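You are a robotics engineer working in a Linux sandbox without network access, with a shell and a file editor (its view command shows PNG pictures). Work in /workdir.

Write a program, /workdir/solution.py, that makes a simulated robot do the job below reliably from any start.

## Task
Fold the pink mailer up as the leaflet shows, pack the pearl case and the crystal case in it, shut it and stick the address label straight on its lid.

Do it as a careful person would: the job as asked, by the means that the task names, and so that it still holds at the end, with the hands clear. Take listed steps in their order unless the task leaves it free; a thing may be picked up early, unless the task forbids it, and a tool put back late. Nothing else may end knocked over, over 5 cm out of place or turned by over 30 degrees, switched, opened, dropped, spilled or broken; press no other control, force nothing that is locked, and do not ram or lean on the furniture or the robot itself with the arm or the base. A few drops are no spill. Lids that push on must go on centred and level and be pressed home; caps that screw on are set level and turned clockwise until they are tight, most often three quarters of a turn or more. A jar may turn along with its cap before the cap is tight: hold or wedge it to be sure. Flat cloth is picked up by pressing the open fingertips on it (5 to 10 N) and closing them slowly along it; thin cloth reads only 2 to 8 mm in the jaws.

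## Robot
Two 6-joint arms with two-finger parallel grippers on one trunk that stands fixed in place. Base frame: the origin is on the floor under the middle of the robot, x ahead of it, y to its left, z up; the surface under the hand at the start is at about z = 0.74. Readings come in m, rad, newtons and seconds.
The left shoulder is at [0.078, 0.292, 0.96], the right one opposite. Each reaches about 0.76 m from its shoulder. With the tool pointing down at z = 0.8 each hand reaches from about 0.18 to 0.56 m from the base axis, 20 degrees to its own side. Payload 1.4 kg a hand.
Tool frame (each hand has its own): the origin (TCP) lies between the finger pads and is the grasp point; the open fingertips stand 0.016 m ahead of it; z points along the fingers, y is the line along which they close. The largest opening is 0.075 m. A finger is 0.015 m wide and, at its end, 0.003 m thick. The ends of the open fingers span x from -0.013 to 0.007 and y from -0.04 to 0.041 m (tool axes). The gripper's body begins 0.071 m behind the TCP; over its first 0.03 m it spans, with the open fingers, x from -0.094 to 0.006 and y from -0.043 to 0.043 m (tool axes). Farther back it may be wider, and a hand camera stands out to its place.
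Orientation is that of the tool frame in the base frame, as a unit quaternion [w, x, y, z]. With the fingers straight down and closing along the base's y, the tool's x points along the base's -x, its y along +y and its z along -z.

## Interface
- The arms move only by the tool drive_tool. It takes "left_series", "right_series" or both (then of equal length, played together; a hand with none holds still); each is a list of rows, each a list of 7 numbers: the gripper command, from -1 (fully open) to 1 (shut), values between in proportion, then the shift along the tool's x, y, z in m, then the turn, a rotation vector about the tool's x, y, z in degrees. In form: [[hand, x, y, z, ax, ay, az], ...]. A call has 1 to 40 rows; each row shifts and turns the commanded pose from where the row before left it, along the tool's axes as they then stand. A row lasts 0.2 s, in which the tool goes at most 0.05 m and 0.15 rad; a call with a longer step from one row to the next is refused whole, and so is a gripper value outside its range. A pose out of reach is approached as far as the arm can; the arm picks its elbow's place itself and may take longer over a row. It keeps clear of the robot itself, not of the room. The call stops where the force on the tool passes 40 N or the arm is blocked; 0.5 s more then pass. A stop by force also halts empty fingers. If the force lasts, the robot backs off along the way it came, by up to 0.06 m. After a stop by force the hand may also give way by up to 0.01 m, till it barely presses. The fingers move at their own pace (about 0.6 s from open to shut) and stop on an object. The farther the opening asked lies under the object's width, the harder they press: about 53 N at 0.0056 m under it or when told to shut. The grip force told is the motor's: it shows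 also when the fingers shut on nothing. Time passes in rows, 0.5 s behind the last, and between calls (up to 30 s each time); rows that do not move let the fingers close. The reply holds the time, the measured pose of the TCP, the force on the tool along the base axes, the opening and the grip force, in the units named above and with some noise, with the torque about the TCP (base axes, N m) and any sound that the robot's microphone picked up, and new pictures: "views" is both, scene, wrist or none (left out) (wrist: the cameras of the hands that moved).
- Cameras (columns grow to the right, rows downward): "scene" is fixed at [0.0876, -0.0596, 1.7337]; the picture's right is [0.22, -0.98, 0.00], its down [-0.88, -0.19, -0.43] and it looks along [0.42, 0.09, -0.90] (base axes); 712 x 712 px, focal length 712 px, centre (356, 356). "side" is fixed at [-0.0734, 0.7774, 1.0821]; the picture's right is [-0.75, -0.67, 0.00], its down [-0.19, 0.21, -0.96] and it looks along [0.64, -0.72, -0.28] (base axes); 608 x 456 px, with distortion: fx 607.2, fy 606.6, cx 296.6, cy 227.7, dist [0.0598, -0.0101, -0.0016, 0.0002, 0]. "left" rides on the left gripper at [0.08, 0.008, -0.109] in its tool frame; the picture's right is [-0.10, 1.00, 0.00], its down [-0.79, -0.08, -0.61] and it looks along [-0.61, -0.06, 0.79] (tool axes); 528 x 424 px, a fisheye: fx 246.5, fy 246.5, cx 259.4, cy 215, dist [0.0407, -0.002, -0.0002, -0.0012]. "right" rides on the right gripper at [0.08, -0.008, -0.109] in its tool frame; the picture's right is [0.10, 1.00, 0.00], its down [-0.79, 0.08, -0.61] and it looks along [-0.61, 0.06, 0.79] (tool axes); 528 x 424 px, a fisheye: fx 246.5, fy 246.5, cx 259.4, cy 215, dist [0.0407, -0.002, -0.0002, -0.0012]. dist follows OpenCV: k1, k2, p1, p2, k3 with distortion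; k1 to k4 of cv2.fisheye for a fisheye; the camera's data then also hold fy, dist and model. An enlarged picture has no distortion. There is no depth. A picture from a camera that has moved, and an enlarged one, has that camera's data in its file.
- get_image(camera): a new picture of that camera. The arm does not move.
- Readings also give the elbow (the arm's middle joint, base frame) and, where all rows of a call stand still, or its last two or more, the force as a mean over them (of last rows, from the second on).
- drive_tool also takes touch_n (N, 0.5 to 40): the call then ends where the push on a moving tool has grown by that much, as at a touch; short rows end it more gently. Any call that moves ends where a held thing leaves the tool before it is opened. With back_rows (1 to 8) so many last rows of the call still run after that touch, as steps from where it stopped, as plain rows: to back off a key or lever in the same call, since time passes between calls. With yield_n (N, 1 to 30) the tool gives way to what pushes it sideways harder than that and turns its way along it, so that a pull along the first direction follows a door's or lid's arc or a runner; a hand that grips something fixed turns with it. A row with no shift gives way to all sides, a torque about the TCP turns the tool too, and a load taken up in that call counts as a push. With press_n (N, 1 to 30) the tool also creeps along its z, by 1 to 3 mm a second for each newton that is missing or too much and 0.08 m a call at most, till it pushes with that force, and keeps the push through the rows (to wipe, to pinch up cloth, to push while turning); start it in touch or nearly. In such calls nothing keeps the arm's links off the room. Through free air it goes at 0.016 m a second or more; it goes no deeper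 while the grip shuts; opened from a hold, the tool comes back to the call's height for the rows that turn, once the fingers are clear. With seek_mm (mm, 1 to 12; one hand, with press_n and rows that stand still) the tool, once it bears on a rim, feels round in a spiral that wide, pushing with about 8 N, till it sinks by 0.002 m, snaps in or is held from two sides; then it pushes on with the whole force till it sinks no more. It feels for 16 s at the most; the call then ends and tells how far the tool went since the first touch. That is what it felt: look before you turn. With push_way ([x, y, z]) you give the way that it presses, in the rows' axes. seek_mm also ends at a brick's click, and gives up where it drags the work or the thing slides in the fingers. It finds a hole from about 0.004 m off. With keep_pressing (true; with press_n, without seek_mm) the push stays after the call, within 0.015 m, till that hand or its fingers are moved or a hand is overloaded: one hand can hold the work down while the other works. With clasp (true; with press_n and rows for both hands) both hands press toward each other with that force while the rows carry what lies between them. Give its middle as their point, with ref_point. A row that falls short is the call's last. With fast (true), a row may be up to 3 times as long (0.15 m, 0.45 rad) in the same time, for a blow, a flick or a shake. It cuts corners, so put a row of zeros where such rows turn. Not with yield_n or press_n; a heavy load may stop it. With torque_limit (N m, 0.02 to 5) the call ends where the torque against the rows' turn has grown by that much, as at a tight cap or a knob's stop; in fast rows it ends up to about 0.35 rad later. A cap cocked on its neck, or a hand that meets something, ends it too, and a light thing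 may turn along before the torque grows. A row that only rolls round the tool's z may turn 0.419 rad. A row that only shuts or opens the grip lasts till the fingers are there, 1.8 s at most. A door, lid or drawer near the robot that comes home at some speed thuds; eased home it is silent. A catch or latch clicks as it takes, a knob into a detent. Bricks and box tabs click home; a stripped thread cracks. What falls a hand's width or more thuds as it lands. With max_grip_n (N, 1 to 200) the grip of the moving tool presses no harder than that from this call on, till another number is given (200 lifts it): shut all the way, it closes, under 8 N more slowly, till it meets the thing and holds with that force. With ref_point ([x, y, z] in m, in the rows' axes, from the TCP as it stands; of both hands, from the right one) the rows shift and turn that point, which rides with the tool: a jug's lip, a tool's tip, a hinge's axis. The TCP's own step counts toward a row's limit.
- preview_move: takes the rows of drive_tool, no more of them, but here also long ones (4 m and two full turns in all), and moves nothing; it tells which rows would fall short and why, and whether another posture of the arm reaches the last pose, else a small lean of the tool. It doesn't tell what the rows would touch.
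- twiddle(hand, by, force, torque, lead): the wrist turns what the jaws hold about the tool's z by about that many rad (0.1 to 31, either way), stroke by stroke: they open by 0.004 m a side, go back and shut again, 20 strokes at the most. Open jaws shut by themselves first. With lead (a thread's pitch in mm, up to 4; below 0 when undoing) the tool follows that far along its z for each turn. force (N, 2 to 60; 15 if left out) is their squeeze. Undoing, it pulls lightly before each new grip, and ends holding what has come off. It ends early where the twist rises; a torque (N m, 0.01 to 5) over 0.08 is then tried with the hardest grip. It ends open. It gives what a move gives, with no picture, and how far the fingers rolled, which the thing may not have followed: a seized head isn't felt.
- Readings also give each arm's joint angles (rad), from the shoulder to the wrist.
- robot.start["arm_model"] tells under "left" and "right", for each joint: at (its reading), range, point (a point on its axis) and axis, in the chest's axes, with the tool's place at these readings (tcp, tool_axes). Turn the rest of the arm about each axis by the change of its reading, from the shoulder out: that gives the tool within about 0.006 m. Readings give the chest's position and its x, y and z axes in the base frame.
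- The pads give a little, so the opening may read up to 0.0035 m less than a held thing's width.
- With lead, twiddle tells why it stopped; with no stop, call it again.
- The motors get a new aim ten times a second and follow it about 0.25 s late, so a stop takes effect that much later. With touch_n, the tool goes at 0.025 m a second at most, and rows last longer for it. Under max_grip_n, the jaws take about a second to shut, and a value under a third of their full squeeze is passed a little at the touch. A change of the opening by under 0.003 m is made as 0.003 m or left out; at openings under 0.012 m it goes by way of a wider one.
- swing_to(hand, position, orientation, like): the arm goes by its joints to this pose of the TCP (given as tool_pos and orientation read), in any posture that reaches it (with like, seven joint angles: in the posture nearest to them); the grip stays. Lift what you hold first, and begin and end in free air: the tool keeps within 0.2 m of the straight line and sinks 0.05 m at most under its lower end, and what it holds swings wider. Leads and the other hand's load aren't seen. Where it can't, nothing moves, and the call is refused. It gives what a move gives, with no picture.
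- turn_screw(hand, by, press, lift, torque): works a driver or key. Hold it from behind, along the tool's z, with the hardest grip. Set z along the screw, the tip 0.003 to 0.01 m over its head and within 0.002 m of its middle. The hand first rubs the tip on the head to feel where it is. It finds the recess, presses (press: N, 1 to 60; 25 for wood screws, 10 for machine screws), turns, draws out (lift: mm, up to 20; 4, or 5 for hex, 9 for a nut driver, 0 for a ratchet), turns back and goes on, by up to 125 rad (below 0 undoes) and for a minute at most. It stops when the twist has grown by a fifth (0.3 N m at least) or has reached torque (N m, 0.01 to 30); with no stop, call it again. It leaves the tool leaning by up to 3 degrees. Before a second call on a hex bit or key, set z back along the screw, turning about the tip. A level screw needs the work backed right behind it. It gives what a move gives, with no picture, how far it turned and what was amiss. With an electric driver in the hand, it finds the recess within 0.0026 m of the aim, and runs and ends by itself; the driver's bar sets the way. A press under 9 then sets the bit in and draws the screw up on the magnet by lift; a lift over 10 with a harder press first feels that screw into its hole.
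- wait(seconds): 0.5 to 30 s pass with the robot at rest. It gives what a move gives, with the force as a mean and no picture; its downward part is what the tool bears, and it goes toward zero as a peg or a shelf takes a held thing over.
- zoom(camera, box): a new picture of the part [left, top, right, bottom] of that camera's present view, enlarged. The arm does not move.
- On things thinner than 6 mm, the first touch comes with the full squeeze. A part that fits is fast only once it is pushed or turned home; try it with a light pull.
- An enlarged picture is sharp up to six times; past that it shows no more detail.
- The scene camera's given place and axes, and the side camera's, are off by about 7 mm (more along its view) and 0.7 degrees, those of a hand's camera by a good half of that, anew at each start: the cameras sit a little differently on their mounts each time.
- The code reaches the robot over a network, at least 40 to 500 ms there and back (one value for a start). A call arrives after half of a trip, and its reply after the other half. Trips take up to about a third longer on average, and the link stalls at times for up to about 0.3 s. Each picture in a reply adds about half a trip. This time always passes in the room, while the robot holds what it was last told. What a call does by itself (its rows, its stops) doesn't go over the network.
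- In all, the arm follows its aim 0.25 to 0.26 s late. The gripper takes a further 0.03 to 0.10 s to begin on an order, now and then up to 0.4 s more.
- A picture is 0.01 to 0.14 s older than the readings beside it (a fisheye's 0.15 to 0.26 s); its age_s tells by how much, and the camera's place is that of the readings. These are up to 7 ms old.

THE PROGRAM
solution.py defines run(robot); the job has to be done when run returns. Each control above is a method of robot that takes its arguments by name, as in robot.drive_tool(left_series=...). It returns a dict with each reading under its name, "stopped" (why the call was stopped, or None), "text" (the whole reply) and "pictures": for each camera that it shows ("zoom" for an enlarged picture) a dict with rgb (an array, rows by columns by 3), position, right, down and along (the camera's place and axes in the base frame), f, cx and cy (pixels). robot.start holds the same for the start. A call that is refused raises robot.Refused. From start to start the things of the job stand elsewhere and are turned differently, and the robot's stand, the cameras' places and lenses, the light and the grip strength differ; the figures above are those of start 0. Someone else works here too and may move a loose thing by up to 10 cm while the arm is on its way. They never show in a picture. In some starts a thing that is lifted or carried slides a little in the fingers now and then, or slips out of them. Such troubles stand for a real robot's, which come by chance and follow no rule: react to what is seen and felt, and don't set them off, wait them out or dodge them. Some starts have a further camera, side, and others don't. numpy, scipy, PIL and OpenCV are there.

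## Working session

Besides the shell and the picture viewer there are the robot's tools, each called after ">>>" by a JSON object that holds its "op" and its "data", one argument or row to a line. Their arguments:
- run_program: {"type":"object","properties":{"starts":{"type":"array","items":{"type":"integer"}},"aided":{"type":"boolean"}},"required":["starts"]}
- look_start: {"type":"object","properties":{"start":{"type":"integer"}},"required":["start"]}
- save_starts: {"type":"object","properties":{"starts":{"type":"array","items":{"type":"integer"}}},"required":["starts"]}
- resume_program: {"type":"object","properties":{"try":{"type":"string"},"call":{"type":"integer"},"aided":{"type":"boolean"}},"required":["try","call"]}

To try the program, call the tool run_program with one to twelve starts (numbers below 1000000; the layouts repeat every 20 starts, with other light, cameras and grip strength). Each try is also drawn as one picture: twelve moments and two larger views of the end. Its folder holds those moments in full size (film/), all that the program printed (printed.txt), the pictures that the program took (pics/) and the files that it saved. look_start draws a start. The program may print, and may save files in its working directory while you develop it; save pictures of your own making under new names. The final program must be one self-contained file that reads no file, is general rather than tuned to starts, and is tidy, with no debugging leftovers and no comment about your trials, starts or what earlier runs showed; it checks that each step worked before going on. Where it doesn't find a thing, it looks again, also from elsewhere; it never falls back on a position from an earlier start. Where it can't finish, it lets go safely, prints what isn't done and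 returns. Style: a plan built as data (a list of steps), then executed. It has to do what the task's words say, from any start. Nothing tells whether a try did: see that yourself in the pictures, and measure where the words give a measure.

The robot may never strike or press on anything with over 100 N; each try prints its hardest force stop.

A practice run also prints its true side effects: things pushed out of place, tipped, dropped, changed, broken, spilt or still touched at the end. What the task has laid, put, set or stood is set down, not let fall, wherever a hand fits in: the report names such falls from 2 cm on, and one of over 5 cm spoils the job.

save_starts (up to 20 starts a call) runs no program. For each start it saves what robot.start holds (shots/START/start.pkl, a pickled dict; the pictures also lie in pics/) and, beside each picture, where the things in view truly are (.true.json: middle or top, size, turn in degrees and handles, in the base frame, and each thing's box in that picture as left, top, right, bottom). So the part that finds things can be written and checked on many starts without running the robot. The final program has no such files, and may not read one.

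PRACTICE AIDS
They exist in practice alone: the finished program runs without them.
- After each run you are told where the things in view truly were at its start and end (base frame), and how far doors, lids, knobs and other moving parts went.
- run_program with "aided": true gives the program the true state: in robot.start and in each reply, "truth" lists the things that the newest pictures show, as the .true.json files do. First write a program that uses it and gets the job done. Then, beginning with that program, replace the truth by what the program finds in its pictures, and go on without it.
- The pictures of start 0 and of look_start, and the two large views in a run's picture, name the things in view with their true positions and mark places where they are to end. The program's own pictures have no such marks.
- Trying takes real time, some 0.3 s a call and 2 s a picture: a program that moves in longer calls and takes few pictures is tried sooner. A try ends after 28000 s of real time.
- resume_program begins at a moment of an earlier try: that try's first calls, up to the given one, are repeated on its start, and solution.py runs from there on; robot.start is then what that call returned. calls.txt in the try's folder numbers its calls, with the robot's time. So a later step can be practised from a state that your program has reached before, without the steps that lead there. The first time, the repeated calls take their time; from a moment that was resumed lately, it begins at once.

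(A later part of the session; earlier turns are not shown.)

```bash
cd /workdir/dev; cat p_job.py
```

```text
# ---------------------------------------------------------------- carrying moves out

TRAY_FLOOR = (0.16, 0.1, 0.02)     # where a case is clear of the wings and the tuck flap
APART = 0.02        # the two wrists have to keep this far apart, m
AMPLE = 0.014       # more room than this is no better, m
STATIONS = np.array([(x, y, yaw) for x in np.arange(0.27, 0.45, 0.01) for y in np.arange(-0.14, 0.15, 0.02)
                     for yaw in range(-138, -47, 6)])
SPOTS = np.array([(x, y, 0) for x in np.arange(0.25, 0.66, 0.025) for y in np.arange(-0.55, 0.56, 0.025)])
AROUND = np.mgrid[-0.27:0.271:0.005, -0.27:0.271:0.005].reshape(2, -1).T
BEARINGS = [(0, 0, 0), (60, 0, 0), (-70, 0, 0), (0, 20, 180), (0, 15, 90), (-70, 15, 0)]    # body, tilt and lean of a left hand that slides things
FOLLOWING = 0.62    # the share of the fingertips' way that a thing under them follows
POSTS = [(0.35, 0.25, 0), (0.30, 0.42, 70), (0.42, 0.19, 0), (0.30, 0.17, -50)]    # where the left hand looks round from: x, y, body
DETOURS = list(product((0, -0.07, -0.15, 0.06), (0, 0.08, 0.16), (0, 0.05, 0.11)))


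def rehearse(moves, before=()):
    """The poses that moves lead each hand through, and those that the two hands have at once: [{hand: (tips, axes, gaps)}]."""
    def unlike(a, b):
        return np.linalg.norm(a.tip - b.tip) + 0.1 * np.linalg.norm(a.axes - b.axes) + abs(a.gap - b.gap)

    now, kept = dict(before), {}
    for verb, hand, aims, _ in moves:
        for i, one in enumerate(aims, 1):
            now[hand] = completed(one, now.get(hand, one))
            for hands, least in (((hand,), 0.002 if i == len(aims) else 0.01), (HANDS, 0.025)):
                if now.keys() >= set(hands) and all(sum(unlike(now[h], old[h]) for h in hands) > least for old in kept.setdefault(hands, [])):
                    kept[hands].append(dict(now))
        if verb in ('leave', 'spare'):
            now.pop(hand, None)
    return [{h: [np.array([old[h][i] for old in frames]) for i in range(3)] for h in hands} for hands, frames in kept.items()]


def differing(a, b):
    """About how far (m) the mailer's rim moves between two poses."""
    return np.linalg.norm((a - b)[..., :2], axis=-1) + 0.002 * np.abs(wrap((a - b)[..., 2]))


def moved(one, pose):
    """An aim of a thing's own frame in the base frame."""
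    origin, axes = placed(pose)
    changes = {'tip': lambda v: origin + axes @ v, 'axes': lambda v: axes @ v, 'push': lambda v: np.r_[axes @ v[:3], axes @ v[3:]]}
    return one._replace(**{key: change(getattr(one, key)) for key, change in changes.items() if getattr(one, key) is not None})


class Job:
    """What is known about the things, and the means to move among them."""

    def __init__(self, robot):
        self.rig = Rig(robot)
        self.poses = {}
        self.angles = dict.fromkeys(list(PANELS)[1:], 0.0)
        self.packed = set()
        self.room = None
        self.busy = {}      # the hands that touch something, with their last aims in that thing's frame
        self.kept = None    # the one of them that must not let go
        self.carried = {}   # what each hand carries
        self.seat = None    # where the feeder presented the label
        self.pinch = None
        self.working = []   # the creases that the present step bends

    def fingertip(self, hand):
        """Where a hand is in the mailer's frame."""
        origin, axes = placed(self.poses['mailer'])
        return axes.T @ (self.rig.where(hand)[0] - origin)

    def blocks(self, but=None):
        """The cases that lie on the table."""
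        return {name: Block(self.poses[name], size) for name, size in CASES.items()
                if name not in (but, *self.packed, *self.carried.values())}

    def state(self):
        return np.r_[self.poses['mailer'], [self.angles[name] for name in CREASES]]

    def card(self):
        return cKDTree(in_room(self.poses['mailer'], card_points(self.angles)))

    def lookout(self, hand):
        return Aim(np.array([0.36 - SIGN[hand] * 0.04, np.clip(self.poses['mailer'][1], -0.1, 0.1) + SIGN[hand] * 0.25, 0.93]),
                   stance(0, 6, 180), 0.0 if hand in self.carried else OPENING)

    def leeway(self, hand, tips, axes, gaps, blocks=(), card=None):
        """By how much (m) each of these poses of a hand is within reach and clear of everything."""
        arm = self.rig.arms[hand]
        postures = arm.read_at(tips, axes)
        balls = hull(tips, axes, gaps)
        clear = np.fmin(self.room.clearance(balls), from_blocks(BEAM[:1], hull(*arm.pose(postures), gaps))) - 0.005
        clear = np.minimum(clear, from_blocks(blocks, balls))
        if card:
            clear = np.minimum(clear, card.query(balls, distance_upper_bound=0.08)[0])
        ends = balls[..., FINGERTIPS, :]
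        footing = np.where(ends[..., 2] < TABLE + 0.008, on_map(self.room.top, ends) - 0.006, 1.0)
        barred = [np.linalg.norm(tips - bad.tip, axis=-1) + 0.06 * np.linalg.norm(axes - bad.axes, axis=(-2, -1)) - 0.02 for bad in self.rig.barred[hand]]
        return np.min([(clear - BALLS).min(-1), footing.min(-1), 0.25 * (arm.margin(postures) - 0.04), *barred], 0)

    def slack(self, rehearsal, poses, blocks=(), card=None):
        """The least leeway of rehearsed moves, for each pose of the thing that they are meant for."""
        least = np.full(len(poses), 1.0)
        for part in sorted(rehearsal, key=len):
            hopeful = least > -0.01
            turns = placed(poses[hopeful])[1][:, None]
            there = {hand: (in_room(poses[hopeful], tips), turns @ axes, gaps) for hand, (tips, axes, gaps) in part.items()}
            room = AMPLE + 4 * (apart(self.rig.arms, there) - APART) if len(part) == 2 else self.leeway(*part, *next(iter(there.values())), blocks, card)
            least[hopeful] = np.minimum(least[hopeful], room.min(1, initial=1.0))
        return least

    def perform(self, moves, thing='mailer'):
        for verb, hand, aims, options in (move for move in moves if move.verb != 'spare'):
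            for one in aims:
                self.busy[hand] = completed(one, self.busy.get(hand, one))
            arguments = [hand, [moved(one, self.poses[thing]) for one in aims]] if hand else []
            getattr(self, verb)(*arguments, **options)

    def swing(self, hand, goal, rest=0):
        """Take the freest of many ways to the goal."""
        rig, card, blocks, other = self.rig, self.card(), self.blocks().values(), self.rig.aim[OTHER[hand]]
        rig.correct(hand, -rig.arms[hand].shift)
        tips, axes = rig.arms[hand].arc(rig.aim[hand][:2], goal[:2], 0.04)
        if np.isnan(tips).any():
            rig.bar(hand, goal)
        bump = np.sin(np.linspace(0, np.pi, len(tips) + 1)[1:, None])
        ways = np.array([tips + np.minimum(steep * bump, 1) * detour * [1, SIGN[hand], 1] for steep in (2, 1) for detour in DETOURS])
        turns = np.broadcast_to(axes, ways.shape + (3,))
        room = np.minimum(self.leeway(hand, ways, turns, goal.gap, blocks, card),
                          apart(rig.arms, {hand: (ways, turns, goal.gap), OTHER[hand]: other[:3]}) - APART)
        if hand in self.carried:
            room = np.minimum(room, card.query(ways, distance_upper_bound=0.08)[0] - 0.04)
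        strain = np.clip(0.02 - rig.arms[hand].margin(rig.arms[hand].read_at(ways, turns)), 0, None)
        best = np.argmin((np.clip(AMPLE - room, 0, None) ** 2 + 10 * strain).sum(1) + 2e-4 * np.abs(ways - tips).max(1).sum(1))
        log_way(hand, room[best], best)
        way = [Aim(tip, turned, goal.gap, FREE) for tip, turned in zip(ways[best], axes)]
        rig.travel({hand: way[(len(way) - 1) % 2::2]}, rest=rest, carrying=hand in self.carried)

    def withdraw(self, hand):
        if hand not in self.busy and np.linalg.norm(self.rig.aim[hand].tip - self.lookout(hand).tip) > 0.05:
            self.swing(hand, self.lookout(hand), rest=2)

    def approach(self, hand, aims, by):
        self.withdraw(OTHER[hand])
        self.swing(hand, aims[0], rest=2)
        if by:
            self.glance(hand, by)

    def play(self, ways, **options):
        stop = self.rig.play(ways, carrying=bool(self.carried.keys() & ways.keys()), **options)
        if stop:
            raise Trouble(f'a hand was stopped: {stop}')

    def go(self, hand, aims, settle=False, **options):
        self.play({hand: aims}, **options)
        if settle:
            self.rig.settle(hand)

    def leave(self, hand, aims, **options):
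        self.carried.pop(hand, None)
        if aims:
            self.go(hand, aims, **options)
        self.busy.pop(hand, None)
        self.kept = None if self.kept == hand else self.kept
        self.swing(hand, self.lookout(hand), rest=2)

    def expect(self, fact, otherwise):
        if not fact:
            raise Trouble(otherwise)

    def bearing(self, hand, _):
        self.expect(np.linalg.norm(self.rig.where(hand)[0] - self.rig.aim[hand].tip) < 0.014, f'the {hand} hand has missed its hold')

    def keep(self, hand, _):
        self.expect(self.holds(hand, CARD), 'the card is not in the fingers')
        self.kept = hand

    def creased(self, bent):
        self.angles.update(bent)

    def hold(self, seconds):
        self.rig.call('wait', seconds=seconds)

    def holds(self, hand, width):
        return -np.interp(width, [0.002, 0.04], [0.001, 0.007]) < self.rig.gap(hand) - width < 0.003

    def held(self, hand, _, name, width):
        self.expect(self.holds(hand, width), f'the {name} is not in the fingers')
        self.carried[hand] = name

    def sticky(self, hand, _):
        self.carried[hand] = 'label'

    def recover(self):
        """Let go of whatever the hands touch, but not of the label, and draw them back."""
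        if self.kept and not self.holds(self.kept, CARD):
            self.kept = None
        for hand in sorted(self.busy.keys() - {self.kept}, key=self.rig.gap, reverse=True):
            now = self.rig.aim[hand]
            gap = 0.0 if self.carried.get(hand) == 'label' else min(max(self.rig.gap(hand), now.gap) + 0.012, OPENING)
            ways = now.tip + np.array([(0.045, 0.035), (0.045, 0), (0, 0.035), (0.015, 0)]) @ [UP, -now.axes[:, 2]]
            clear = ways[np.argmax(np.minimum(self.leeway(hand, ways, np.array([now.axes] * 4), gap), 0.005))]
            self.rig.play({hand: [Aim(push=FREE), Aim(gap=gap, rows=3), Aim(clear)]}, step=0.015, max_grip_n=200 if gap else 30)
            if gap:
                self.carried.pop(hand, None)
            del self.busy[hand]
            self.withdraw(hand)

    # ------------------------------------------------------------ looking

    def glance(self, hand, name):
        """Check from close by that a thing is still in its place, and learn how far the hand is off there."""
        view, pose, tip = self.rig.see(hand), self.poses[name], self.rig.aim[hand].tip
        if name == 'mailer':
            edges, kind = card_edges([view], self.state()), OF_CARD
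        elif name == 'label':
            edges, kind = label_edges([view], pose, FEEDER[2]), OF_LABEL
        else:
            edges, kind = case_edges([view], name, pose, self.state()), OF_BLOCK
        shift, share = seeming_shift(view, edges[0], kind, tip)
        log_glance(self, hand, name, view, shift, share)
        if share < 0.35 or np.linalg.norm(shift) > (0.015 if share > 0.6 else 0.008):
            raise Trouble(f'the {name} is not where it was')
        self.rig.correct(hand, -shift)

    def close_views(self):
        """What the free hands' cameras and the fixed ones show of the mailer."""
        free = [hand for hand in HANDS if hand not in self.busy]
        for hand in free:
            self.withdraw(hand)
        points = in_room(self.poses['mailer'], card_points(self.angles, True))
        return [view for view in [self.rig.see(hand) for hand in free] + [self.rig.see(name, points, 20) for name in self.rig.fixed] if view]

    def look_round(self):
        """More and more views of the whole table, from one post after another."""
        free, views = [hand for hand in HANDS if hand not in self.busy], []
        for x, y, body in POSTS:
            posts = {hand: self.lookout(hand)._replace(tip=np.array([x, SIGN[hand] * y, 0.98]), axes=stance(SIGN[hand] * body, 10, 180)) for hand in free}
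            self.rig.travel({hand: self.rig.direct(hand, post) for hand, post in posts.items()}, rest=2)
            views += [self.rig.see(name) for name in (*free, *self.rig.fixed)]
            yield views

    def look(self, bent=None):
        """Find the mailer anew; `bent` tells which creases should have changed, and to what."""
        bent, before, pose = bent or {}, dict(self.angles), self.poses['mailer']
        raised = [name for name in CREASES if name in bent or abs(before[name]) > 4]
        self.angles.update(bent)
        for views in chain([self.close_views()], self.look_round()):
            fits = [find_card(views[-6:], pose, self.angles, bent)]
            if any(abs(before[name] - angle) > 20 for name, angle in bent.items()):
                fits += [fit for fit in [find_card(views[-6:], pose, before, bent)] if fit[2] > fits[0][2] + 0.05]
            if fits[-1][2] < 0.68:
                fits += [find_card(views[-6:], start, before, raised) for start in (pose, pink_middle(views, pose, before))]
            found, angles, share = max(fits, key=lambda fit: fit[2])
            log_look(self, views[-6:], bent, found, angles, share)
            if share > 0.58:
                self.poses['mailer'], self.angles = found, angles
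                return views
        raise Trouble('the mailer is not to be seen')

    def locate(self, *names, least=1):
        """Find cases or the label anew, from at least so many posts."""
        missing = set(names)
        for count, views in enumerate(self.look_round(), 1):
            for name in sorted(missing) if count >= least else ():
                pose, share = find_label(views) if name == 'label' else find_case(views, name, self.state())
                log_locate(self, views, name, pose, share)
                near = share and np.linalg.norm((pose - self.poses.get(name, pose))[:2]) < 0.12
                if share > (0.5 if count == len(POSTS) else 0.7 if near else 0.85):
                    self.poses[name] = pose
                    missing.remove(name)
            if not missing:
                return views
        raise Trouble(f'the {missing.pop()} is not to be seen')

    # ------------------------------------------------------------ making room for a step

    def lying(self, poses, blocks=()):
        """By how much the mailer, folded as it is, would keep clear of things and on the table at these poses."""
        points = np.vstack([card_points(self.angles, True), card_points(self.angles)])
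        points = in_room(poses, points[np.unique((points / 0.015).round(), axis=0, return_index=True)[1]])
        base = in_room(poses, card_points({}, True)[:4])
        clear = np.minimum(self.room.clearance(points), from_blocks(blocks, points))
< truncated lines 280-362 >
...[] for hand in HANDS}
        for hand, (body, tilt, lean) in product(set(HANDS) - set(self.carried), BEARINGS):
            axes = stance(SIGN[hand] * body, tilt, SIGN[hand] * lean)
            ends = tips + 0.005 * np.sin(np.radians(tilt)) * UP
            balls = (hull(ends, axes, 0.014) - origins[:, None, None]) @ turns[:, None]
            rooms = [self.leeway(hand, ends + over * UP, np.broadcast_to(axes, ends.shape + (3,)), 0.014, self.blocks(name).values())
                     for over in (0, 0.07)] + [footing, (raised.query(balls, distance_upper_bound=0.06)[0] - BALLS).min(-1) - 0.004]
            steps = np.cumprod(np.min(rooms, 0) > 0, 0).sum(0)
            strokes[hand] += [(count, ends[:, i], axes) for i, count in enumerate(steps) if count > 2]
        return strokes

    def drag(self, name, route, points, height):
        """Slide a thing along the first part of the route under the fingertips: of both hands if they can, for one cannot turn it."""
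        strokes = self.strokes(name, route, points, height)
        teams = [(0.01 * one[0], {hand: one}) for hand in HANDS for one in strokes[hand]]
        teams += [(min(a[0], b[0]) + 25 * min(np.linalg.norm(a[1][0] - b[1][0]), 0.24), {'left': a, 'right': b})
                  for a in strokes['left'] for b in strokes['right'] if a[1][0, 1] > b[1][0, 1] + 0.09]
        for _, team in sorted(teams, key=lambda team: -team[0]):
            count = min(steps for steps, _, _ in team.values())
            poses = {hand: (tips[:count], np.array([axes] * count), 0.014) for hand, (_, tips, axes) in team.items()}
            if len(team) == 1 or apart(self.rig.arms, poses).min() > APART:
                break
        else:
            raise Trouble(f'no hand can slide the {name}')
        log('  drag', name, count, 'of', len(route), [(h, t[0].round(2), a[0][:, 0].round(1)) for h, (t, a, _) in poses.items()])

        def over(hand, i, height, force=0, pull=0, rows=1):
            tips, axes, gap = poses[hand]
            return Aim(tips[i] + height * UP, axes[i], gap, push(pull * unit(tips[i] - tips[i - 1]) - force * UP), rows)

        for hand in team:
            self.swing(hand, over(hand, 0, 0.07))
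        self.busy.update(dict.fromkeys(team))
        self.play({h: [over(h, 0, 0.005), over(h, 0, 0, rows=2), over(h, 0, 0, 5.5)] for h in team}, rest=1)
        self.play({h: [over(h, i, 0, 5.5, 3.3) for i in range(1, count)] for h in team}, step=0.012, rest=2)
        self.poses[name] = route[count - 1]
        self.play({h: [over(h, -1, 0, 3), over(h, -1, 0), over(h, -1, 0.07)] for h in team})
        for hand in team:
            self.leave(hand, [])

    # ------------------------------------------------------------ moving the cases

    def ways_to_take(self, name, candidates):
        """Those of the grips by which the case can be taken, each with its leeway."""
        pose, blocks, card = self.poses[name][None], self.blocks(name).values(), self.card()
        rated = [(self.slack(rehearse(take(name, grip, 2)), pose, blocks, card)[0], grip) for grip in candidates]
        return [(min(room, AMPLE), grip) for room, grip in rated if room > 0]

    def carry(self, name, grip, goal, floor=0):
        """Take a case to the goal, or back to where it was if it cannot be set down there."""
        start = self.poses[name]
        try:
            self.perform(take(name, grip), name)
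            self.poses[name] = goal
            self.perform(put(name, grip, floor), name)
        except Trouble:
            if grip.hand in self.carried and self.holds(grip.hand, grip.width / 1000):
                self.poses[name] = start
                self.play({grip.hand: [Aim(np.r_[self.rig.aim[grip.hand].tip[:2], TABLE + CARRY / 1000], push=FREE)]})
                self.perform(put(name, grip), name)
            self.carried.clear()
            raise

    def stow(self, names, swept):
        """Set one of these cases down well away from the swept points, where it will be easy to pack."""
        self.locate(*names)
        away = cKDTree(swept[swept[:, 2] < TABLE + 0.06, :2]).query(SPOTS[:, :2])[0]
        for name in names:
            blocks, card, free = self.blocks(name).values(), self.card(), self.bare(name)
            merit = np.minimum(away, 0.14) - 0.15 * np.linalg.norm(SPOTS[:, :2] - self.poses[name][:2], axis=1)
            spots = SPOTS[np.argsort(-np.where((free > 0.055) & (away > 0.055), merit, -1))[:30]]
            goals = (spots[:, None] + np.arange(0, 180, 20)[:, None] * UP).reshape(-1, 3)
            handy = np.max([self.slack(rehearse(take(name, grip)), goals, blocks, card) for grip in grips(name, [PACKING_LEAN])], 0)
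            for _, grip in sorted(self.ways_to_take(name, grips(name, (20, 35, 5, 50, -15), True)), key=lambda way: -way[0]):
                both = np.concatenate([goals, goals + 180 * UP])
                room = np.minimum(self.slack(rehearse(put(name, grip)), both, blocks, card), np.tile(handy, 2))
                if room.max() > 0.005:
                    goal = both[np.argmax(np.minimum(room, AMPLE) - 0.0003 * np.tile(np.arange(len(goals)) // 9, 2))]
                    log('  stow', name, self.poses[name].round(3), grip, goal.round(3))
                    return self.carry(name, grip, goal)
        self.fetch(names[0])

    def bare(self, name):
        """How much bare table there is round each spot, if this case is not counted."""
        places = SPOTS + TABLE * UP
        return np.min([on_map(self.room.top, places), self.room.clearance(places), from_blocks(self.blocks(name).values(), places) - 0.02], 0)

    def fetch(self, name):
        """Slide a case that no hand can take to the nearest spot where one can."""
        start, blocks, card = self.poses[name], self.blocks(name).values(), self.card()
        goals = SPOTS[(self.bare(name) > 0.045) & (card.query(SPOTS + TABLE * UP)[0] > 0.05)] + start * UP
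        room = np.max([self.slack(rehearse(take(name, grip, 2)), goals, blocks, card) for grip in grips(name, (35, 5))], 0)
        goal = goals[np.argmax(np.minimum(room, AMPLE) - 0.15 * np.linalg.norm(goals - start, axis=1))]
        length, width, height = CASES[name]
        top = AROUND[(np.abs(AROUND) < [length / 2, width / 2]).all(1)]
        self.drag(name, np.linspace(start, goal, 12), np.c_[top, np.full(len(top), height)], height)


# ---------------------------------------------------------------- the steps; each one checks that it has worked

def measure(job):
    job.poses['mailer'] = calibrate(job.rig)


def survey(job):
    views = job.locate('label', *CASES, least=3)
    job.room = Room(views, job.poses['mailer'], Block(feeder_pose(job.poses['label']), FEEDER))
    job.look()


def bend(job, wanted, moves, *arguments):
    """Make the moves unless the creases are at the wanted angles already: {crease: (least, usual, most)}."""
    def amiss():
        return [name for name, (least, _, most) in wanted.items() if not least <= job.angles[name] <= most]

    job.working = list(wanted)
    if amiss():
        job.make_room(moves(job, *arguments))
        job.perform(moves(job, *arguments))
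        job.look({name: usual for name, (_, usual, _) in wanted.items()})
    for name in amiss():
        raise Trouble(f'the {name} stands at {job.angles[name]:.0f} degrees')


def lock(job, hand, moves):
    """Roll a side wall over and lock it."""
    job.working = ['back'] + [f'{hand} {name}' for name in ('outer', 'top', 'inner')]
    if job.kept or not latched(job, hand):
        job.make_room(moves(job))
        job.perform(moves(job))
    job.look(dict.fromkeys(job.working, 89.7))
    job.expect(min(job.angles[name] for name in job.working) > 80, f'the {hand} wall has not locked')


def pack(job, name, place):
    """Take a case and set it down on the tray's floor, `place` mm right of the middle."""
    def in_tray(grip):
        return np.r_[in_room(job.poses['mailer'], [(place / 1000, 0.004, 0)])[0, :2], job.poses['mailer'][2] + 90 - grip.body]

    for _ in range(5):
        job.locate(name)
        corners = in_room(job.poses[name], [(x, y, 0) for x in (-0.5, 0.5) for y in (-0.5, 0.5)] * np.array(CASES[name]))
        if from_blocks([Block(job.poses['mailer'], TRAY_FLOOR, -0.01)], corners).max() < 0:
            return job.packed.add(name)
        job.make_room([go('left', *[aim((place, 4, z), pointing(0, PACKING_LEAN, 180), 55) for z in (7, CARRY)])])
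        ways = [(min(room, job.slack(rehearse(put(name, grip, 1.6)), in_tray(grip)[None])[0]), grip)
                for room, grip in job.ways_to_take(name, grips(name, [PACKING_LEAN]))]
        room, grip = max(ways, default=(0, None))
        log('  pack', name, room, grip)
        if room > 0:
            job.carry(name, grip, in_tray(grip), 1.6)
        else:
            job.stow([name], job.card().data)
        job.look()
    raise Trouble(f'the {name} is not in the mailer')


def choose_pinch(job):
    """The first of the roomiest ways to take the label by which it can also be laid on the lid."""
    job.room.feeder = Block(feeder_pose(job.seat), np.subtract(FEEDER, 0.014))     # now the fingers have to come close to it
    rooms = {pinch: min(job.slack(rehearse(peel(pinch)), job.seat[None])[0], 0.005) for pinch in PINCHES}
    for pinch in sorted(rooms, key=rooms.get, reverse=True):
        if rooms[pinch] > -0.015 and job.rating(rehearse(stick(pinch)), STATIONS).max() > 0.005:
            log('  pinch', pinch, rooms[pinch])
            return pinch
    raise Trouble('no hand can reach the label')


def label_on_feeder(job, views):
    """Where the label lies, at its seat or behind it, and how well the views bear that out."""
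    way = heading(job.seat[2] + 90)
    pose, share = max((fit_label(views, job.seat + back * way) for back in np.arange(0, 0.05, 0.012)), key=lambda fit: fit[1])
    face = in_room(pose, list(product(np.linspace(-0.022, 0.022, 5), np.linspace(-0.01, 0.03, 5), FEEDER[2:])))
    return pose, share * (max(view.sample(view.colours.white, view.project(face)).mean() for view in views) > 0.6)


def slipped_back(job):
    """Find the label anew. Returns how far (mm) it has slipped back from where its feeder presented it."""
    for views in job.look_round() if job.seat is not None else ():
        pose, share = label_on_feeder(job, views)
        log_locate(job, views, 'label', pose, share)
        if share > 0.7:
            job.poses['label'] = pose
            return 1000 * (pose - job.seat) @ heading(pose[2] + 90)
    before = job.poses['label']
    job.locate('label')
    found, job.poses['label'] = job.poses['label'], before
    job.expect(np.linalg.norm((found - before)[:2]) < 0.12, 'the label is not on its feeder')
    job.poses['label'] = job.seat = found
    return 0


def peel_label(job):
    if not job.carried:
        job.expect(slipped_back(job) < 12, 'the label has slipped back on its feeder')
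        job.pinch = choose_pinch(job)
        job.make_room(stick(job.pinch))
        job.perform(peel(job.pinch), 'label')
        job.busy.clear()
        job.withdraw(job.pinch.hand)
    share = label_on_feeder(job, [job.rig.see(name) for name in (job.pinch.hand, *job.rig.fixed)])[1]
    log('  note left on feeder', round(share, 2))
    if share > 0.5:
        job.carried.clear()
        raise Trouble('the label is still on its feeder')


def label_on_lid(job):
    """Where on the lid the label lies (mm)."""
    views, (origin, axes) = job.look(), placed(job.poses['mailer'])
    pose, share = fit_label(views, np.r_[(origin + axes @ np.r_[LABEL_AT, 0] / 1000)[:2], job.poses['mailer'][2]], LID_TOP / 1000)
    log_case(job, views, 'label', (pose, share))
    if share < 0.4:
        raise Trouble('the label is not on the lid')
    return 1000 * (axes.T @ (placed(pose)[0] - origin))[:2]


def stick_label(job):
    if job.carried:
        job.make_room(stick(job.pinch))
        job.perform(stick(job.pinch))
    label_on_lid(job)


def smooth_label(job):
    middle = label_on_lid(job)
    job.make_room(smooth('left', middle))
    job.perform(smooth('left', middle))
    label_on_lid(job)


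# ---------------------------------------------------------------- the plan

PLAN = [('measure the arms against the mailer', measure),
        ('look round', survey),
        *[(f'loosen the {h} inner wall', bend, {f'{h} inner': (13, 19, 180)}, flip, h, f'{h} inner', 0, 0, 42) for h in HANDS],
        *[step for h in HANDS for step in (
            (f'lift the {h} back ear', bend, {f'{h} back ear': (6.5, 10, 180)}, flip, h, f'{h} back ear', 72, 0, 33),
            (f'fold the {h} back ear', bend, {f'{h} back ear': (88, 98, 125)}, sweep, h, f'{h} back ear', 74, 0, 25, 0, 163,
             (-SIDE[h] * 45, -20), pointing(0, 15, SIDE[h] * 90), 1.2))],
        ('lift the front wall', bend, {'front': (11, 18, 180)}, flip, 'left', 'front', -70, -90, 35),
        ('raise the front wall', bend, {'front': (81, 89, 98)}, sweep, 'left', 'front', -66, -90, 1, 75, 159, (55, 0), pointing(0, 32, -90), 3.5),
        *[(f'fold the {h} front ear', bend, {f'{h} front ear': (86, 98, 135)}, fold_front_ear, h) for h in HANDS[::-1]],
        ('lift the back wall', bend, {'back': (24, 35, 95)}, lift_back),
        ('lock the left side wall', lock, 'left', lock_left),
        ('lock the right side wall', lock, 'right', lock_right),
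        ('pack the crystal case', pack, 'crystal case', 30),
        ('pack the pearl case', pack, 'pearl case', -30),
        *[(f'fold the {h} wing', bend, {f'{h} wing': (83, 91, 100)}, fold_wing, h) for h in HANDS[::-1]],
        ('fold the tuck flap', bend, {'tuck': (52, 62, 130), 'lid': (-40, -12, 40)}, fold_tuck),
        ('shut the lid', bend, {'lid': (85, 90, 95)}, shut),
        ('peel the label off its feeder', peel_label),
        ('lay the label on the lid', stick_label),
        ('press the label on', smooth_label)]
TRIES = 6


def attempt(job, step, *arguments):
    """Carry a step out, afresh after each trouble. Returns the last trouble, or None if the step is done."""
    job.working, job.rig.barred = [], {hand: [] for hand in HANDS}
    for count in range(TRIES):
        try:
            if count and job.room:
                job.recover()
                job.look({name: job.angles[name] for name in job.working})
            return step(job, *arguments)
        except Trouble as trouble:
            log('  TROUBLE', trouble)
            last = trouble
    return last


def let_go(job):
    """Leave everything lying, with the hands clear."""
    job.kept = None
    job.recover()
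    if job.carried:
        job.perform(put_back(job.pinch), 'label')


def run(robot):
    job = Job(robot)
    for done, (name, *step) in enumerate(PLAN):
        trouble = attempt(job, *step)
        if trouble:
            print(f'Could not {name}: {trouble}. Not done: ' + '; '.join(name for name, *_ in PLAN[done:]) + '.')
            attempt(job, let_go)
            return
    print('The mailer is folded, packed, shut and labelled.')
```

```bash
cd /workdir/dev; cat f_see.py
```

```text
# ---------------------------------------------------------------- colours

WOOD = np.array([0.105, 0.087])


class Colours:
    """What each pixel of a view looks like, with the camera's colour cast taken out."""

    def __init__(self, rgb):
        red, green, blue = np.moveaxis(cv2.GaussianBlur(rgb.astype(np.float32), (0, 0), 0.8), -1, 0)
        self.light = (red + green + blue) / 3
        tint = np.stack([red - green, green - blue], -1) / (3 * self.light + 15)[..., None]
        table = (np.abs(tint - WOOD) < 0.04).all(-1) & (self.light > 40)
        if table.mean() > 0.02:
            tint -= np.median(tint[table], 0) - WOOD
        self.red, self.yellow = tint[..., 0], tint[..., 1]
        self.wood = ramp(self.red, 0.05, 0.08) * ramp(self.yellow, 0.035, 0.065) * ramp(self.light, 15, 35)
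        self.pink = ramp(self.red, 0.045, 0.075) * (1 - ramp(self.yellow, 0.025, 0.06)) * ramp(self.light, 18, 35)
        self.ground = np.minimum(self.wood + self.pink, 1)
        self.anything = np.ones_like(self.ground)
        self.usual = np.median(self.light[table]) if table.any() else 100.0
        self.look = np.stack([np.log(self.light + 12), 4 * self.red, 6 * self.yellow], -1)

    @cached_property
    def white(self):
        return ramp(self.light / self.usual, 1.15, 1.4) * (1 - ramp(np.hypot(self.red, self.yellow), 0.04, 0.07))

    @cached_property
    def dark(self):
        return (1 - ramp(self.light / self.usual, 0.9, 1.2)) * (1 - ramp(np.hypot(self.red, self.yellow), 0.05, 0.08))

    @cached_property
    def blue(self):
        return ramp(-self.yellow, 0.04, 0.09) * (1 - ramp(self.red, 0.0, 0.04))

    @cached_property
    def green(self):
        return ramp(-self.red, 0.04, 0.1) * ramp(self.yellow, -0.01, 0.03)


def ramp(values, low, high):
    return np.clip((values - low) / (high - low), 0, 1).astype(np.float32)


# ---------------------------------------------------------------- fitting models to edges

Edges = namedtuple('Edges', 'points along inward part')
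OF_CARD, OF_BLOCK, OF_LABEL = ('pink', 'anything'), ('anything', 'ground'), ('white', 'anything')   # what lies inside and outside an edge


def border(outline, step, margin=1.5):
    """Points along a flat polygon's sides, with the directions along them and into it."""
    outline = np.array(outline, float)
    hand = np.sign(cv2.contourArea(outline.astype(np.float32), True))
    rows = []
    for a, b in zip(outline, np.roll(outline, -1, 0)):
        length, way = np.linalg.norm(b - a), np.r_[unit(b - a), 0]
        count = int((length - 2 * margin) / step + 0.7)
        rows += [(np.r_[a, 0] + way * (length / 2 + step * (i - (count - 1) / 2)), way, hand * np.cross(UP, way)) for i in range(count)]
    return [np.array(column) for column in zip(*rows)]


def steps_across(view, edges, offsets, kind):
    """How plain a step of colour there is at each offset (px) outward of edge points, and how the offset grows as they move."""
    pixels = view.project(edges.points)
    moves = np.stack([view.project(edges.points + 1e-4 * axis) - pixels for axis in np.eye(3)], 1) / 1e-4
    tangent, inward = (np.einsum('nk,nkj->nj', way, moves) for way in (edges.along, edges.inward))
    normal = unit(np.c_[-tangent[:, 1], tangent[:, 0]])
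    normal = normal[:, None] * -np.sign((inward * normal).sum(1))[:, None, None]
    lines, colours = pixels[:, None] + offsets[:, None] * normal, view.colours
    merit = np.linalg.norm(view.sample(colours.look, lines - 1.3 * normal) - view.sample(colours.look, lines + 1.3 * normal), axis=-1) / 0.12
    for name, side in zip(kind, (-2.3, 2.3)):
        merit *= view.sample(getattr(colours, name), lines + side * normal)
    return merit * view.inside(pixels, 8)[:, None], (moves * normal).sum(-1)


def support(views, edges, kind=OF_CARD, slack=0.0008):
    """For each edge point that no arm hides, between 0 and 1, how well its view bears it out."""
    shares = [np.zeros(0)]
    for view, seen in zip(views, edges):
        if len(seen.part):
            merit, _ = steps_across(view, seen, np.linspace(-1, 1, 3) * slack * view.scale(seen.points), kind)
            pixels = view.project(seen.points[:, None] + seen.inward[:, None] * [[0.003], [-0.003]])
            free = view.sample(view.colours.white if kind == OF_LABEL else view.colours.ground, pixels).max(1) > 0.5
            shares.append(ramp(merit.max(1), 0.6, 2)[free])
    return np.concatenate(shares)


def vote(views, edges, motions, changes, kind=OF_CARD):
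    """Of these small changes of the state, the one that lays most edge points on steps of colour."""
    votes = np.zeros(len(changes))
    for view, seen in zip(views, edges):
        if len(seen.part):
            stride = max(1.0, 0.001 * view.scale(seen.points))
            merit, slope = steps_across(view, seen, np.arange(-24, 25) * stride, kind)
            offsets = np.einsum('nk,njk->nj', slope, motions(seen)[:, :changes.shape[1]]) @ changes.T / stride
            merit = cv2.blur(ramp(merit, 0.6, 2), (3, 1))
            votes += np.take_along_axis(merit, np.clip(offsets.round().astype(int) + 24, 0, 48), 1).sum(0)
    return changes[np.argmax(votes)] * votes.any()


def refine(views, edges, motions, spread, state, expected, reach, kind=OF_CARD):
    """One step that brings edges nearer to where the views show them; each view may be a little off by itself.

    `motions(edges)` tells how their points move with each value of the state.
    """
    rows, misses = [np.zeros((0, len(state) + 3 * len(views)))], [np.zeros(0)]
    for i, (view, seen) in enumerate(zip(views, edges)):
        if len(seen.part):
            scale, line = view.scale(seen.points), np.linspace(-1, 1, 21)
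            merit, slope = steps_across(view, seen, line * (reach * scale + 1), kind)
            miss, good = peaks(np.sqrt(merit) * (1 - 0.4 * line ** 2), line * (reach * scale + 1))
            own = np.zeros((len(miss), 3 * len(views)))
            own[:, 3 * i:3 * i + 3] = slope * view.doubt
            noise = np.hypot(0.6, scale * max(0.0005, reach / 4))
            rows.append(np.c_[np.einsum('nk,njk->nj', slope, motions(seen)) * spread, own][good] / noise)
            misses.append(miss[good] / noise)
    pull = np.r_[(expected - state) / spread, np.zeros(3 * len(views))]
    change, _ = robust_step(np.vstack(rows), np.concatenate(misses), 1.0, 4 * np.eye(len(pull)), 4 * pull)
    return state + change[:len(state)] * spread


NUDGES = np.mgrid[-7:8, -7:8, -4:5].reshape(3, -1).T * [0.002, 0.002, 1.0]


def turned_about(points, pivot, axis):
    """How points move per degree of a turn."""
    return np.radians(np.cross(axis, points - pivot))


def sliding(points, pose):
    """How the points of a thing on the table move with its x, y and turn."""
    return np.stack(np.broadcast_arrays(X, Y, turned_about(points, placed(pose)[0], UP)), 1)


# ---------------------------------------------------------------- the folded mailer in pictures

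CREASES = list(PANELS)[1:]


def carriers(name):
    """The creases that a panel turns with."""
    return [] if name == 'base' else carriers(PANELS[name][0]) + [name]


CARRIED = np.array([[crease in carriers(name) for crease in CREASES] for name in PANELS])
CONVEX = [ConvexHull(outline).equations for *_, outline in PANELS.values()]


def trace_panels():
    """The borders of all panels and slots on the flat blank (mm), and for each point the crease that it lies on, or -1."""
    parts = [(i, border(outline, 4.0)) for i, (*_, outline) in enumerate(PANELS.values())]
    parts += [(0, (points, along, -inward)) for points, along, inward in (border(1000 * slot, 4.0) for slot in SLOTS)]
    rim = Edges(*(np.vstack([part[k] for _, part in parts]) for k in range(3)), np.concatenate([[i] * len(part[0]) for i, part in parts]))
    creases = np.full(len(rim.part), -1)
    for i, (name, (parent, point, way, outline)) in list(enumerate(PANELS.items()))[1:]:
        across = np.array([-way[1], way[0]])
        ends = [at for at in outline if abs((np.array(at) - point) @ way) < 0.5] @ across
        on = (np.abs((rim.points[:, :2] - point) @ way) < 0.5) & (np.abs(rim.points[:, :2] @ across - ends.mean()) < np.ptp(ends) / 2)
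        creases[on & np.isin(rim.part, [i, list(PANELS).index(parent)])] = i - 1
    return rim, creases


RIM, ON_CREASE = trace_panels()


def folded(state):
    """Each panel's turn and shift (mm) in the base frame, for a state: the mailer's pose and then its creases' angles."""
    origin, axes = placed(state[:3])
    turns, shifts = map(np.array, zip(*fold(dict(zip(CREASES, state[3:]))).values()))
    return axes @ turns, shifts @ axes.T + 1000 * origin


def unhidden(view, turns, shifts, points, own=-1):
    """Which points (mm) no panel but their own hides from the view."""
    local = (np.vstack([points, 1000 * view.position]) - shifts[:, None]) @ turns
    share = (PIVOT - local[:, :-1, 2]) / (local[:, -1:, 2] - local[:, :-1, 2] + 1e-9)
    hits = local[:, :-1, :2] + share[..., None] * (local[:, -1:, :2] - local[:, :-1, :2])
    return np.all([(share[i] < 0) | (share[i] > 1) | (own == i) | ((hits[i] @ sides[:, :2].T + sides[:, 2]).max(1) > 0.5)
                   for i, sides in enumerate(CONVEX)], 0)


def card_edges(views, state, panels=None):
    """For each view, the borders of those faces of the panels that it can see."""
    turns, shifts = folded(state)
    plain = np.r_[np.abs(state[3:]), 90][ON_CREASE] > 35
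    rim = Edges(*(column[plain if panels is None else plain & panels[RIM.part]] for column in RIM))
    points, along, inward = (np.einsum('nij,nj->ni', turns[rim.part], column) for column in rim[:3])
    normal = turns[rim.part, :, 2]
    points += shifts[rim.part] + PIVOT * normal
    edges = []
    for view in views:
        eye = 1000 * view.position
        facing = (unit(eye - points) * normal).sum(1)
        face = points + PIVOT * np.sign(facing)[:, None] * normal
        free = (np.abs(facing) > 0.12) & (face[:, 2] > 1000 * TABLE - 1) & ((face - eye) @ view.axes[:, 2] > 20)
        free &= unhidden(view, turns, shifts, face + 2 * inward, rim.part)
        edges.append(Edges(face[free] / 1000, along[free], inward[free], rim.part[free]))
    return edges


def card_motions(state):
    turns, shifts = folded(state)
    pivots = np.array([turns[i] @ (*PANELS[name][1], PIVOT) + shifts[i] for i, name in enumerate(CREASES, 1)]) / 1000
    axes = np.array([turns[i] @ np.cross((*PANELS[name][2], 0), UP) for i, name in enumerate(CREASES, 1)])
    return lambda edges: np.concatenate([sliding(edges.points, state[:3]),
                                         turned_about(edges.points[:, None], pivots, axes) * CARRIED[edges.part, :, None]], 1)


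def cover_score(views, points):
    """How well sets of points fall on pink rather than on the table."""
    total = 0
    for view in views:
        colours = view.colours
        total = total + view.sample(cv2.blur(0.5 * colours.pink - colours.wood, (3, 3)), view.project(points))
    return total / len(views)


def place_card(views, state, doubtful):
    """The pose near the given one at which the card, folded as it is, covers the pink best."""
    turns, shifts = folded(np.r_[0, 0, 0, state[3:]])
    part, flat = RIM.part[::5], (RIM.points + 2.5 * RIM.inward + PIVOT * UP)[::5]
    points = (np.einsum('nij,nj->ni', turns[part], flat) + shifts[part]) / 1000 - TABLE * UP
    weights = np.where(doubtful[part], 0.25, 1.0)
    pose, steps = state[:3], np.mgrid[-2:3, -2:3, -2:3].reshape(3, -1).T
    for size in (0.03, 0.02, 0.012, 0.007, 0.004, 0.002):
        poses = pose + steps * size * np.array([1, 1, 400])
        pose = poses[np.argmax(cover_score(views, in_room(poses, points)) @ weights / weights.sum()
                               - np.abs(poses - state[:3]) @ [0.15, 0.15, 0.0004])]
    return pose


def pink_middle(views, pose, angles):
    """The pose that puts the card's middle where the views agree on most pink."""
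    points = card_points(angles)
    spots = summits(density(views, 'pink', np.median(points[:, 2]), 0.15), 1, 0.02)
    return pose + np.r_[spots[0] - in_room(pose, points).mean(0)[:2], 0] if len(spots) else pose


def search_crease(views, state, k, inertia):
    """The angle of one crease that the edges of its panels bear out best; the present one has this many points' start."""
    def merit(angle):
        trial = np.r_[state[:3 + k], angle, state[4 + k:]]
        borne = (support(views, card_edges(views, trial, CARRIED[:, k]), slack=0.0015) - 0.55).sum()
        return borne - min(abs(angle - state[3 + k]), 10) / 10 * inertia

    return max([state[3 + k], *(np.arange(-30, 100, 2.5) if CREASES[k] in ('back', 'lid') else range(0, 151, 5))], key=merit)


def snapped(angles):
    """The angles with those of a locked side wall, and of what it holds, made exact."""
    angles = dict(angles)
    for side in HANDS:
        if angles[f'{side} outer'] > 85 and abs(angles[f'{side} top'] - 90) < 16 and abs(angles[f'{side} inner'] - 90) < 16:
            angles.update({f'{side} {name}': 89.7 for name in ('outer', 'top', 'inner', 'front ear', 'back ear')})
            angles.update(back=90.0, lid=angles['lid'] + angles['back'] - 90)
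    return angles


def find_card(views, pose, angles, bent=(), doubt=0.01):
    """The mailer's pose and creases near those expected, and the share of its edges that the views bear out."""
    state = np.r_[pose, [angles[name] for name in CREASES]]
    changed = np.isin(CREASES, list(bent))
    doubtful = CARRIED[:, changed].any(1)

    def settle(state, reaches, panels=None):
        loose = changed | (np.abs(state[3:]) > 4)
        spread, expected = np.r_[doubt, doubt, 500 * doubt, np.where(changed, 8, np.where(loose, 4, 0.7))], state * np.r_[1, 1, 1, loose]
        for reach in reaches:
            state = refine(views, card_edges(views, state, panels), card_motions(state), spread, state, expected, reach)
        return state

    def start_from(pose):
        trial = np.r_[pose, state[3:]]
        trial[:3] += vote(views, card_edges(views, trial, ~doubtful), card_motions(trial), NUDGES)
        return settle(trial, (0.003, 0.002), ~doubtful)

    state = max([start_from(pose), start_from(place_card(views, state, doubtful))],
                key=lambda trial: (support(views, card_edges(views, trial, ~doubtful)) - 0.3).sum())
    for k in range(len(CREASES)):
        shares = support(views, card_edges(views, state, np.arange(len(PANELS)) == k + 1))
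        if changed[k] or len(shares) > 15 and shares.mean() < 0.5:
            state[3 + k] = search_crease(views, state, k, 2 if changed[k] else 12)
    state = settle(state, (0.003, 0.002, 0.0012, 0.0012))
    shares = support(views, card_edges(views, state))
    return state[:3], snapped(zip(CREASES, state[3:])), shares.sum() / (len(shares) + 40)


# ---------------------------------------------------------------- the cases and the label in pictures

CASES = {'pearl case': (0.070, 0.042, 0.016), 'crystal case': (0.056, 0.046, 0.016)}
HUES = {'pearl case': 'blue', 'crystal case': 'green'}
LABEL = (0.06, 0.08)
FEEDER = (0.12, 0.118, 0.075)
FEEDER_BEHIND = 0.0428      # from the label's middle to the feeder's, along the label's y
LABEL_RIM = border(np.array([(-500, -500), (500, -500), (500, 500), (-500, 500)]) * LABEL, 3.0)


def block_edges(views, pose, size, foot=0.0):
    """For each view, the outline of an upright block against what is behind it."""
    (origin, axes), half, edges = placed(pose), np.array(size) / 2, []
    middle = origin + (foot + half[2]) * UP
    for view in views:
        eye, rows = (view.position - middle) @ axes, []
        for (along, a, b), i, j in product(permutations(range(3)), (-1, 1), (-1, 1)):
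            if i * eye[a] > half[a] and j * eye[b] <= half[b]:
                ways = axes.T[[along, a, b]]
                rows += [(middle + [t, i * half[a], j * half[b]] @ ways, ways[0], -j * ways[2], 0)
                         for t in np.arange(0.004 - half[along], half[along] - 0.003, 0.003)]
        edges.append(Edges(*map(np.array, zip(*rows))))
    return edges


def label_edges(views, pose, height):
    points, along, inward = LABEL_RIM
    axes = placed(pose)[1]
    return [Edges(in_room(pose, points / 1000 + height * UP), along @ axes.T, inward @ axes.T, np.zeros(len(points), int))] * len(views)


def feeder_pose(label):
    return label + FEEDER_BEHIND * heading(label[2] + 90)


def borne_out(views, edges, kind, slack=0.0008):
    shares = support(views, edges, kind, slack)
    return shares.sum() / (len(shares) + 15)


def fit_outline(views, outline, kind, pose):
    """The pose near the given one at which `outline(pose)` fits the views, and the share of it that they bear out."""
    def motions(edges):
        return sliding(edges.points, pose)

    pose = pose + vote(views, outline(pose), motions, NUDGES * [1, 1, 2.5], kind)
    for reach in (0.003, 0.002, 0.001):
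        pose = refine(views, outline(pose), motions, np.array([0.01, 0.01, 8]), pose, pose, reach, kind)
    return pose, borne_out(views, outline(pose), kind)


def seeming_shift(view, edges, kind, pivot):
    """How far aside from where they are expected one view shows these edges, at the pivot, and the share that it then bears out."""
    def shifted(state):
        return [edges._replace(points=pivot + (edges.points - pivot) @ rot(np.radians(state[[4, 5, 2]])).T + state[[0, 1, 3]])]

    def motions(seen):
        about_x, about_y, about_z = (turned_about(seen.points, pivot, axis) for axis in np.eye(3))
        return np.stack(np.broadcast_arrays(X, Y, about_z, UP, about_x, about_y), 1)

    def fit(state):
        for reach in (0.004, 0.003, 0.002, 0.0012):
            state = refine([view], shifted(state), motions, np.array([0.003, 0.003, 1.0, 0.0004, 0.5, 0.5]), state, 0 * state, reach, kind)
        return np.r_[state[:2], 0], borne_out([view], shifted(state), kind)

    view.doubt = 0.0
    fits = fit(np.zeros(6)), fit(np.r_[vote([view], [edges], motions, NUDGES, kind), 0, 0, 0])
    return max(fits, key=lambda one: one[1] - 5 * np.linalg.norm(one[0]))


def density(views, hue, height, width):
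    """A map of how much of a colour the views show round each place at this height."""
    cells = 2 * int(width / CELL / 2) + 1
    return sum(cv2.blur(view.from_above(getattr(view.colours, hue), height), (cells, cells)) for view in views)


def summits(chart, count, least):
    """The highest places of a map that lie apart from each other."""
    tops = (chart >= cv2.dilate(chart, np.ones((13, 13), np.uint8))) & (chart > least)
    return GRID[tops][np.argsort(-chart[tops])[:count], :2]


def case_edges(views, name, pose, card):
    """For each view, as much of a case's outline as the card in this state leaves to be seen."""
    outlines, panels = block_edges(views, pose, CASES[name], CARD / 2), folded(card)
    shown = [unhidden(view, *panels, 1000 * edges.points, 0) for view, edges in zip(views, outlines)]
    return [Edges(*(column[free] for column in edges)) for edges, free in zip(outlines, shown)]


def find_case(views, name, card):
    """Where a case lies, and how well the views bear that out."""
    def patches(hue):       # of a case's size, with none of the hue round them
        return np.maximum(density(views, hue, 0.011, 0.05) - 2 * density(views, hue, 0.011, 0.12), 0)

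    chart = sum((1 if case == name else -1) * patches(hue) for case, hue in HUES.items()) * ramp(density(views, 'ground', 0, 0.15), 0.3, 1)
    spots = summits(chart, 3, max(0.4 * chart.max(), 0.08))
    fits = [fit_outline(views, lambda pose: case_edges(views, name, pose, card), OF_BLOCK, np.r_[spot, angle])
            for spot in spots for angle in range(0, 180, 20)]
    return max(fits, key=lambda fit: fit[1], default=(None, 0))


def fit_label(views, pose, height=FEEDER[2]):
    return fit_outline(views, lambda pose: label_edges(views, pose, height), OF_LABEL, pose)


def find_label(views):
    """Where the label lies on its feeder, and how well the views bear both out."""
    chart = density(views, 'white', FEEDER[2], 0.06) * density(views, 'dark', FEEDER[2], 0.15)
    spots = summits(chart, 5, 0.15 * chart.max() + 0.02)
    fits = [fit_label(views, np.r_[spot, angle]) for spot in spots for angle in range(0, 180, 20)]
    rated = [(pose + spin * UP, share, borne_out(views, block_edges(views, feeder_pose(pose + spin * UP), FEEDER), OF_BLOCK, 0.002))
             for pose, share in fits for spin in (0, 180) if share > 0.4]
    pose, share, feeder = max(rated, key=lambda fit: fit[1] + fit[2], default=(None, 0, 0))
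    return pose, min(share, feeder + 0.2)
```

```bash
cd /workdir/dev; sed -n 276,366p p_job.py
```

```text
        points = np.vstack([card_points(self.angles, True), card_points(self.angles)])
        points = in_room(poses, points[np.unique((points / 0.015).round(), axis=0, return_index=True)[1]])
        base = in_room(poses, card_points({}, True)[:4])
        clear = np.minimum(self.room.clearance(points), from_blocks(blocks, points))
        return np.minimum(clear.min(-1) - 0.002, on_map(self.room.top, base).min(-1) + 0.015)

    def rating(self, aims, poses, blocks=()):
        rating = self.lying(poses, blocks)
        fit = rating > min(-0.005, np.median(rating))
        if fit.any():
            rating[fit] = np.minimum(rating[fit], self.slack(aims, poses[fit], blocks))
        return np.where(fit, np.minimum(rating, AMPLE), -1.0)

    def route(self, goal):
        """Poses that lead the mailer to the goal, bulging as far as it takes to pass things by."""
        start, middle = self.poses['mailer'], np.array([[0, 0.043, 0]])
        spin = wrap(goal[2] - start[2])
        ends = in_room(np.array([start, goal]), middle)[:, 0]
        t = np.linspace(0, 1, int(max(abs(spin) / 5, np.linalg.norm(ends[1] - ends[0]) / 0.012)) + 3)[:, None]
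        turned = start * UP + t * spin * UP
        straight = turned + ends[0] + t * (ends[1] - ends[0]) - in_room(turned, middle)[:, 0]
        bulges = np.array([(x, y, 0) for x in np.arange(-0.08, 0.09, 0.02) for y in np.arange(-0.08, 0.09, 0.02)])
        routes = straight + np.sin(np.pi * t) * bulges[:, None]
        cost = (np.clip(0.018 - self.lying(routes), 0, None) ** 2).mean(1) + 2e-4 * np.linalg.norm(bulges, axis=1)
        return routes[cost.argmin()]

    def make_room(self, moves):
        """Shift the mailer, and any case that is in the way, till the moves can be made."""
        aims, stations = rehearse(moves, self.busy), STATIONS
        for _ in range(16):
            here, blocks = self.poses['mailer'], self.blocks()
            if self.rating(aims, here[None], blocks.values())[0] >= 0:
                return
            poses = np.vstack([stations, here])
            far = np.abs(np.c_[poses[:, :2] - here[:2], poses[:, 1], wrap(poses[:, 2] + 90)]) @ [0.02, 0.02, 0.03, 0.0002]
            rating = self.rating(aims, poses, blocks.values())
            if not self.busy and (rating - far).max() < 0.75 * AMPLE - far.min():
                rating = np.maximum(rating, self.rating(aims, poses) - 0.25 * AMPLE)
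            goal = poses[np.argmax(rating - far)]
            log('  room', here.round(3), '->', goal.round(3), f'rating {rating[np.argmax(rating - far)] * 1000:.0f}')
            if self.rating(aims, goal[None])[0] < 0:
                break
            route = self.route(goal)
            swept = np.vstack([in_room(route, card_points(self.angles)).reshape(-1, 3)] + [
                hull(in_room(goal, tips), placed(goal)[1] @ axes, gaps).reshape(-1, 3) for part in aims for tips, axes, gaps in part.values()])
            crowding = [name for name, block in blocks.items() if from_blocks([block], swept).min() < 0.012]
            if crowding and not self.busy:
                self.stow(crowding, swept)
                self.look()
                continue
            self.shift(route)
            self.look()
            if differing(self.poses['mailer'], here) < 0.004:
                stations = stations[differing(stations, goal) > 0.025]
        raise Trouble('there is no room to work on the mailer')

    def shift(self, route):
        """Take the mailer along the route, or along its first part: by its front wall if that stands free."""
        if self.busy:
            return self.tow(route)
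        reach = {hand: np.cumprod(self.slack(rehearse(take_front(hand)), route) > 0).sum() for hand in HANDS}
        hand, shut = max(reach, key=reach.get), self.angles['lid'] > 45
        if shut or self.angles['front'] < 70 or reach[hand] < 3:
            return self.drag('mailer', route, card_points(self.angles) + CARD / 2 * UP, 0.0545 if shut else CARD)
        self.perform(take_front(hand))
        self.tow(route[:reach[hand]])
        self.perform(release_front(hand))

    def tow(self, route):
        """Lead the mailer along the route with the hand that holds it."""
        (hand, grip), = self.busy.items()
        self.go(hand, [moved(grip._replace(push=FREE), pose) for pose in route] + [moved(grip, route[-1])], step=0.008, rest=2)
        self.poses['mailer'] = route[-1]

    def strokes(self, name, route, points, height):
        """For each hand, ways to bear on a thing's level top while it goes along the route: (steps that work, tips, axes)."""
        top = cKDTree(points[np.abs(points[:, 2] - height) < 0.003, :2])
        off = cKDTree(AROUND[top.query(AROUND)[0] > 0.007])
        raised = cKDTree(np.vstack([points[points[:, 2] > height + 0.004], UP]))
        spots = top.data[np.unique((top.data / 0.025).round(), axis=0, return_index=True)[1]]
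        way = [np.c_[spots, np.full(len(spots), height)]]
        for a, b in zip(route, route[1:]):
            way.append(way[-1] + (in_room(b, way[-1]) - in_room(a, way[-1])) @ placed(b)[1] * (1 / FOLLOWING - 1))
        tips, (origins, turns) = in_room(route, way), placed(route)
        gone = np.linalg.norm(tips - tips[0], axis=-1)
        footing = np.minimum(off.query(np.array(way)[..., :2])[0] - 0.014 - 0.1 * gone, 0.12 - gone)
        strokes = {hand: [] for hand in HANDS}
        for hand, (body, tilt, lean) in product(set(HANDS) - set(self.carried), BEARINGS):
            axes = stance(SIGN[hand] * body, tilt, SIGN[hand] * lean)
            ends = tips + 0.005 * np.sin(np.radians(tilt)) * UP
            balls = (hull(ends, axes, 0.014) - origins[:, None, None]) @ turns[:, None]
```

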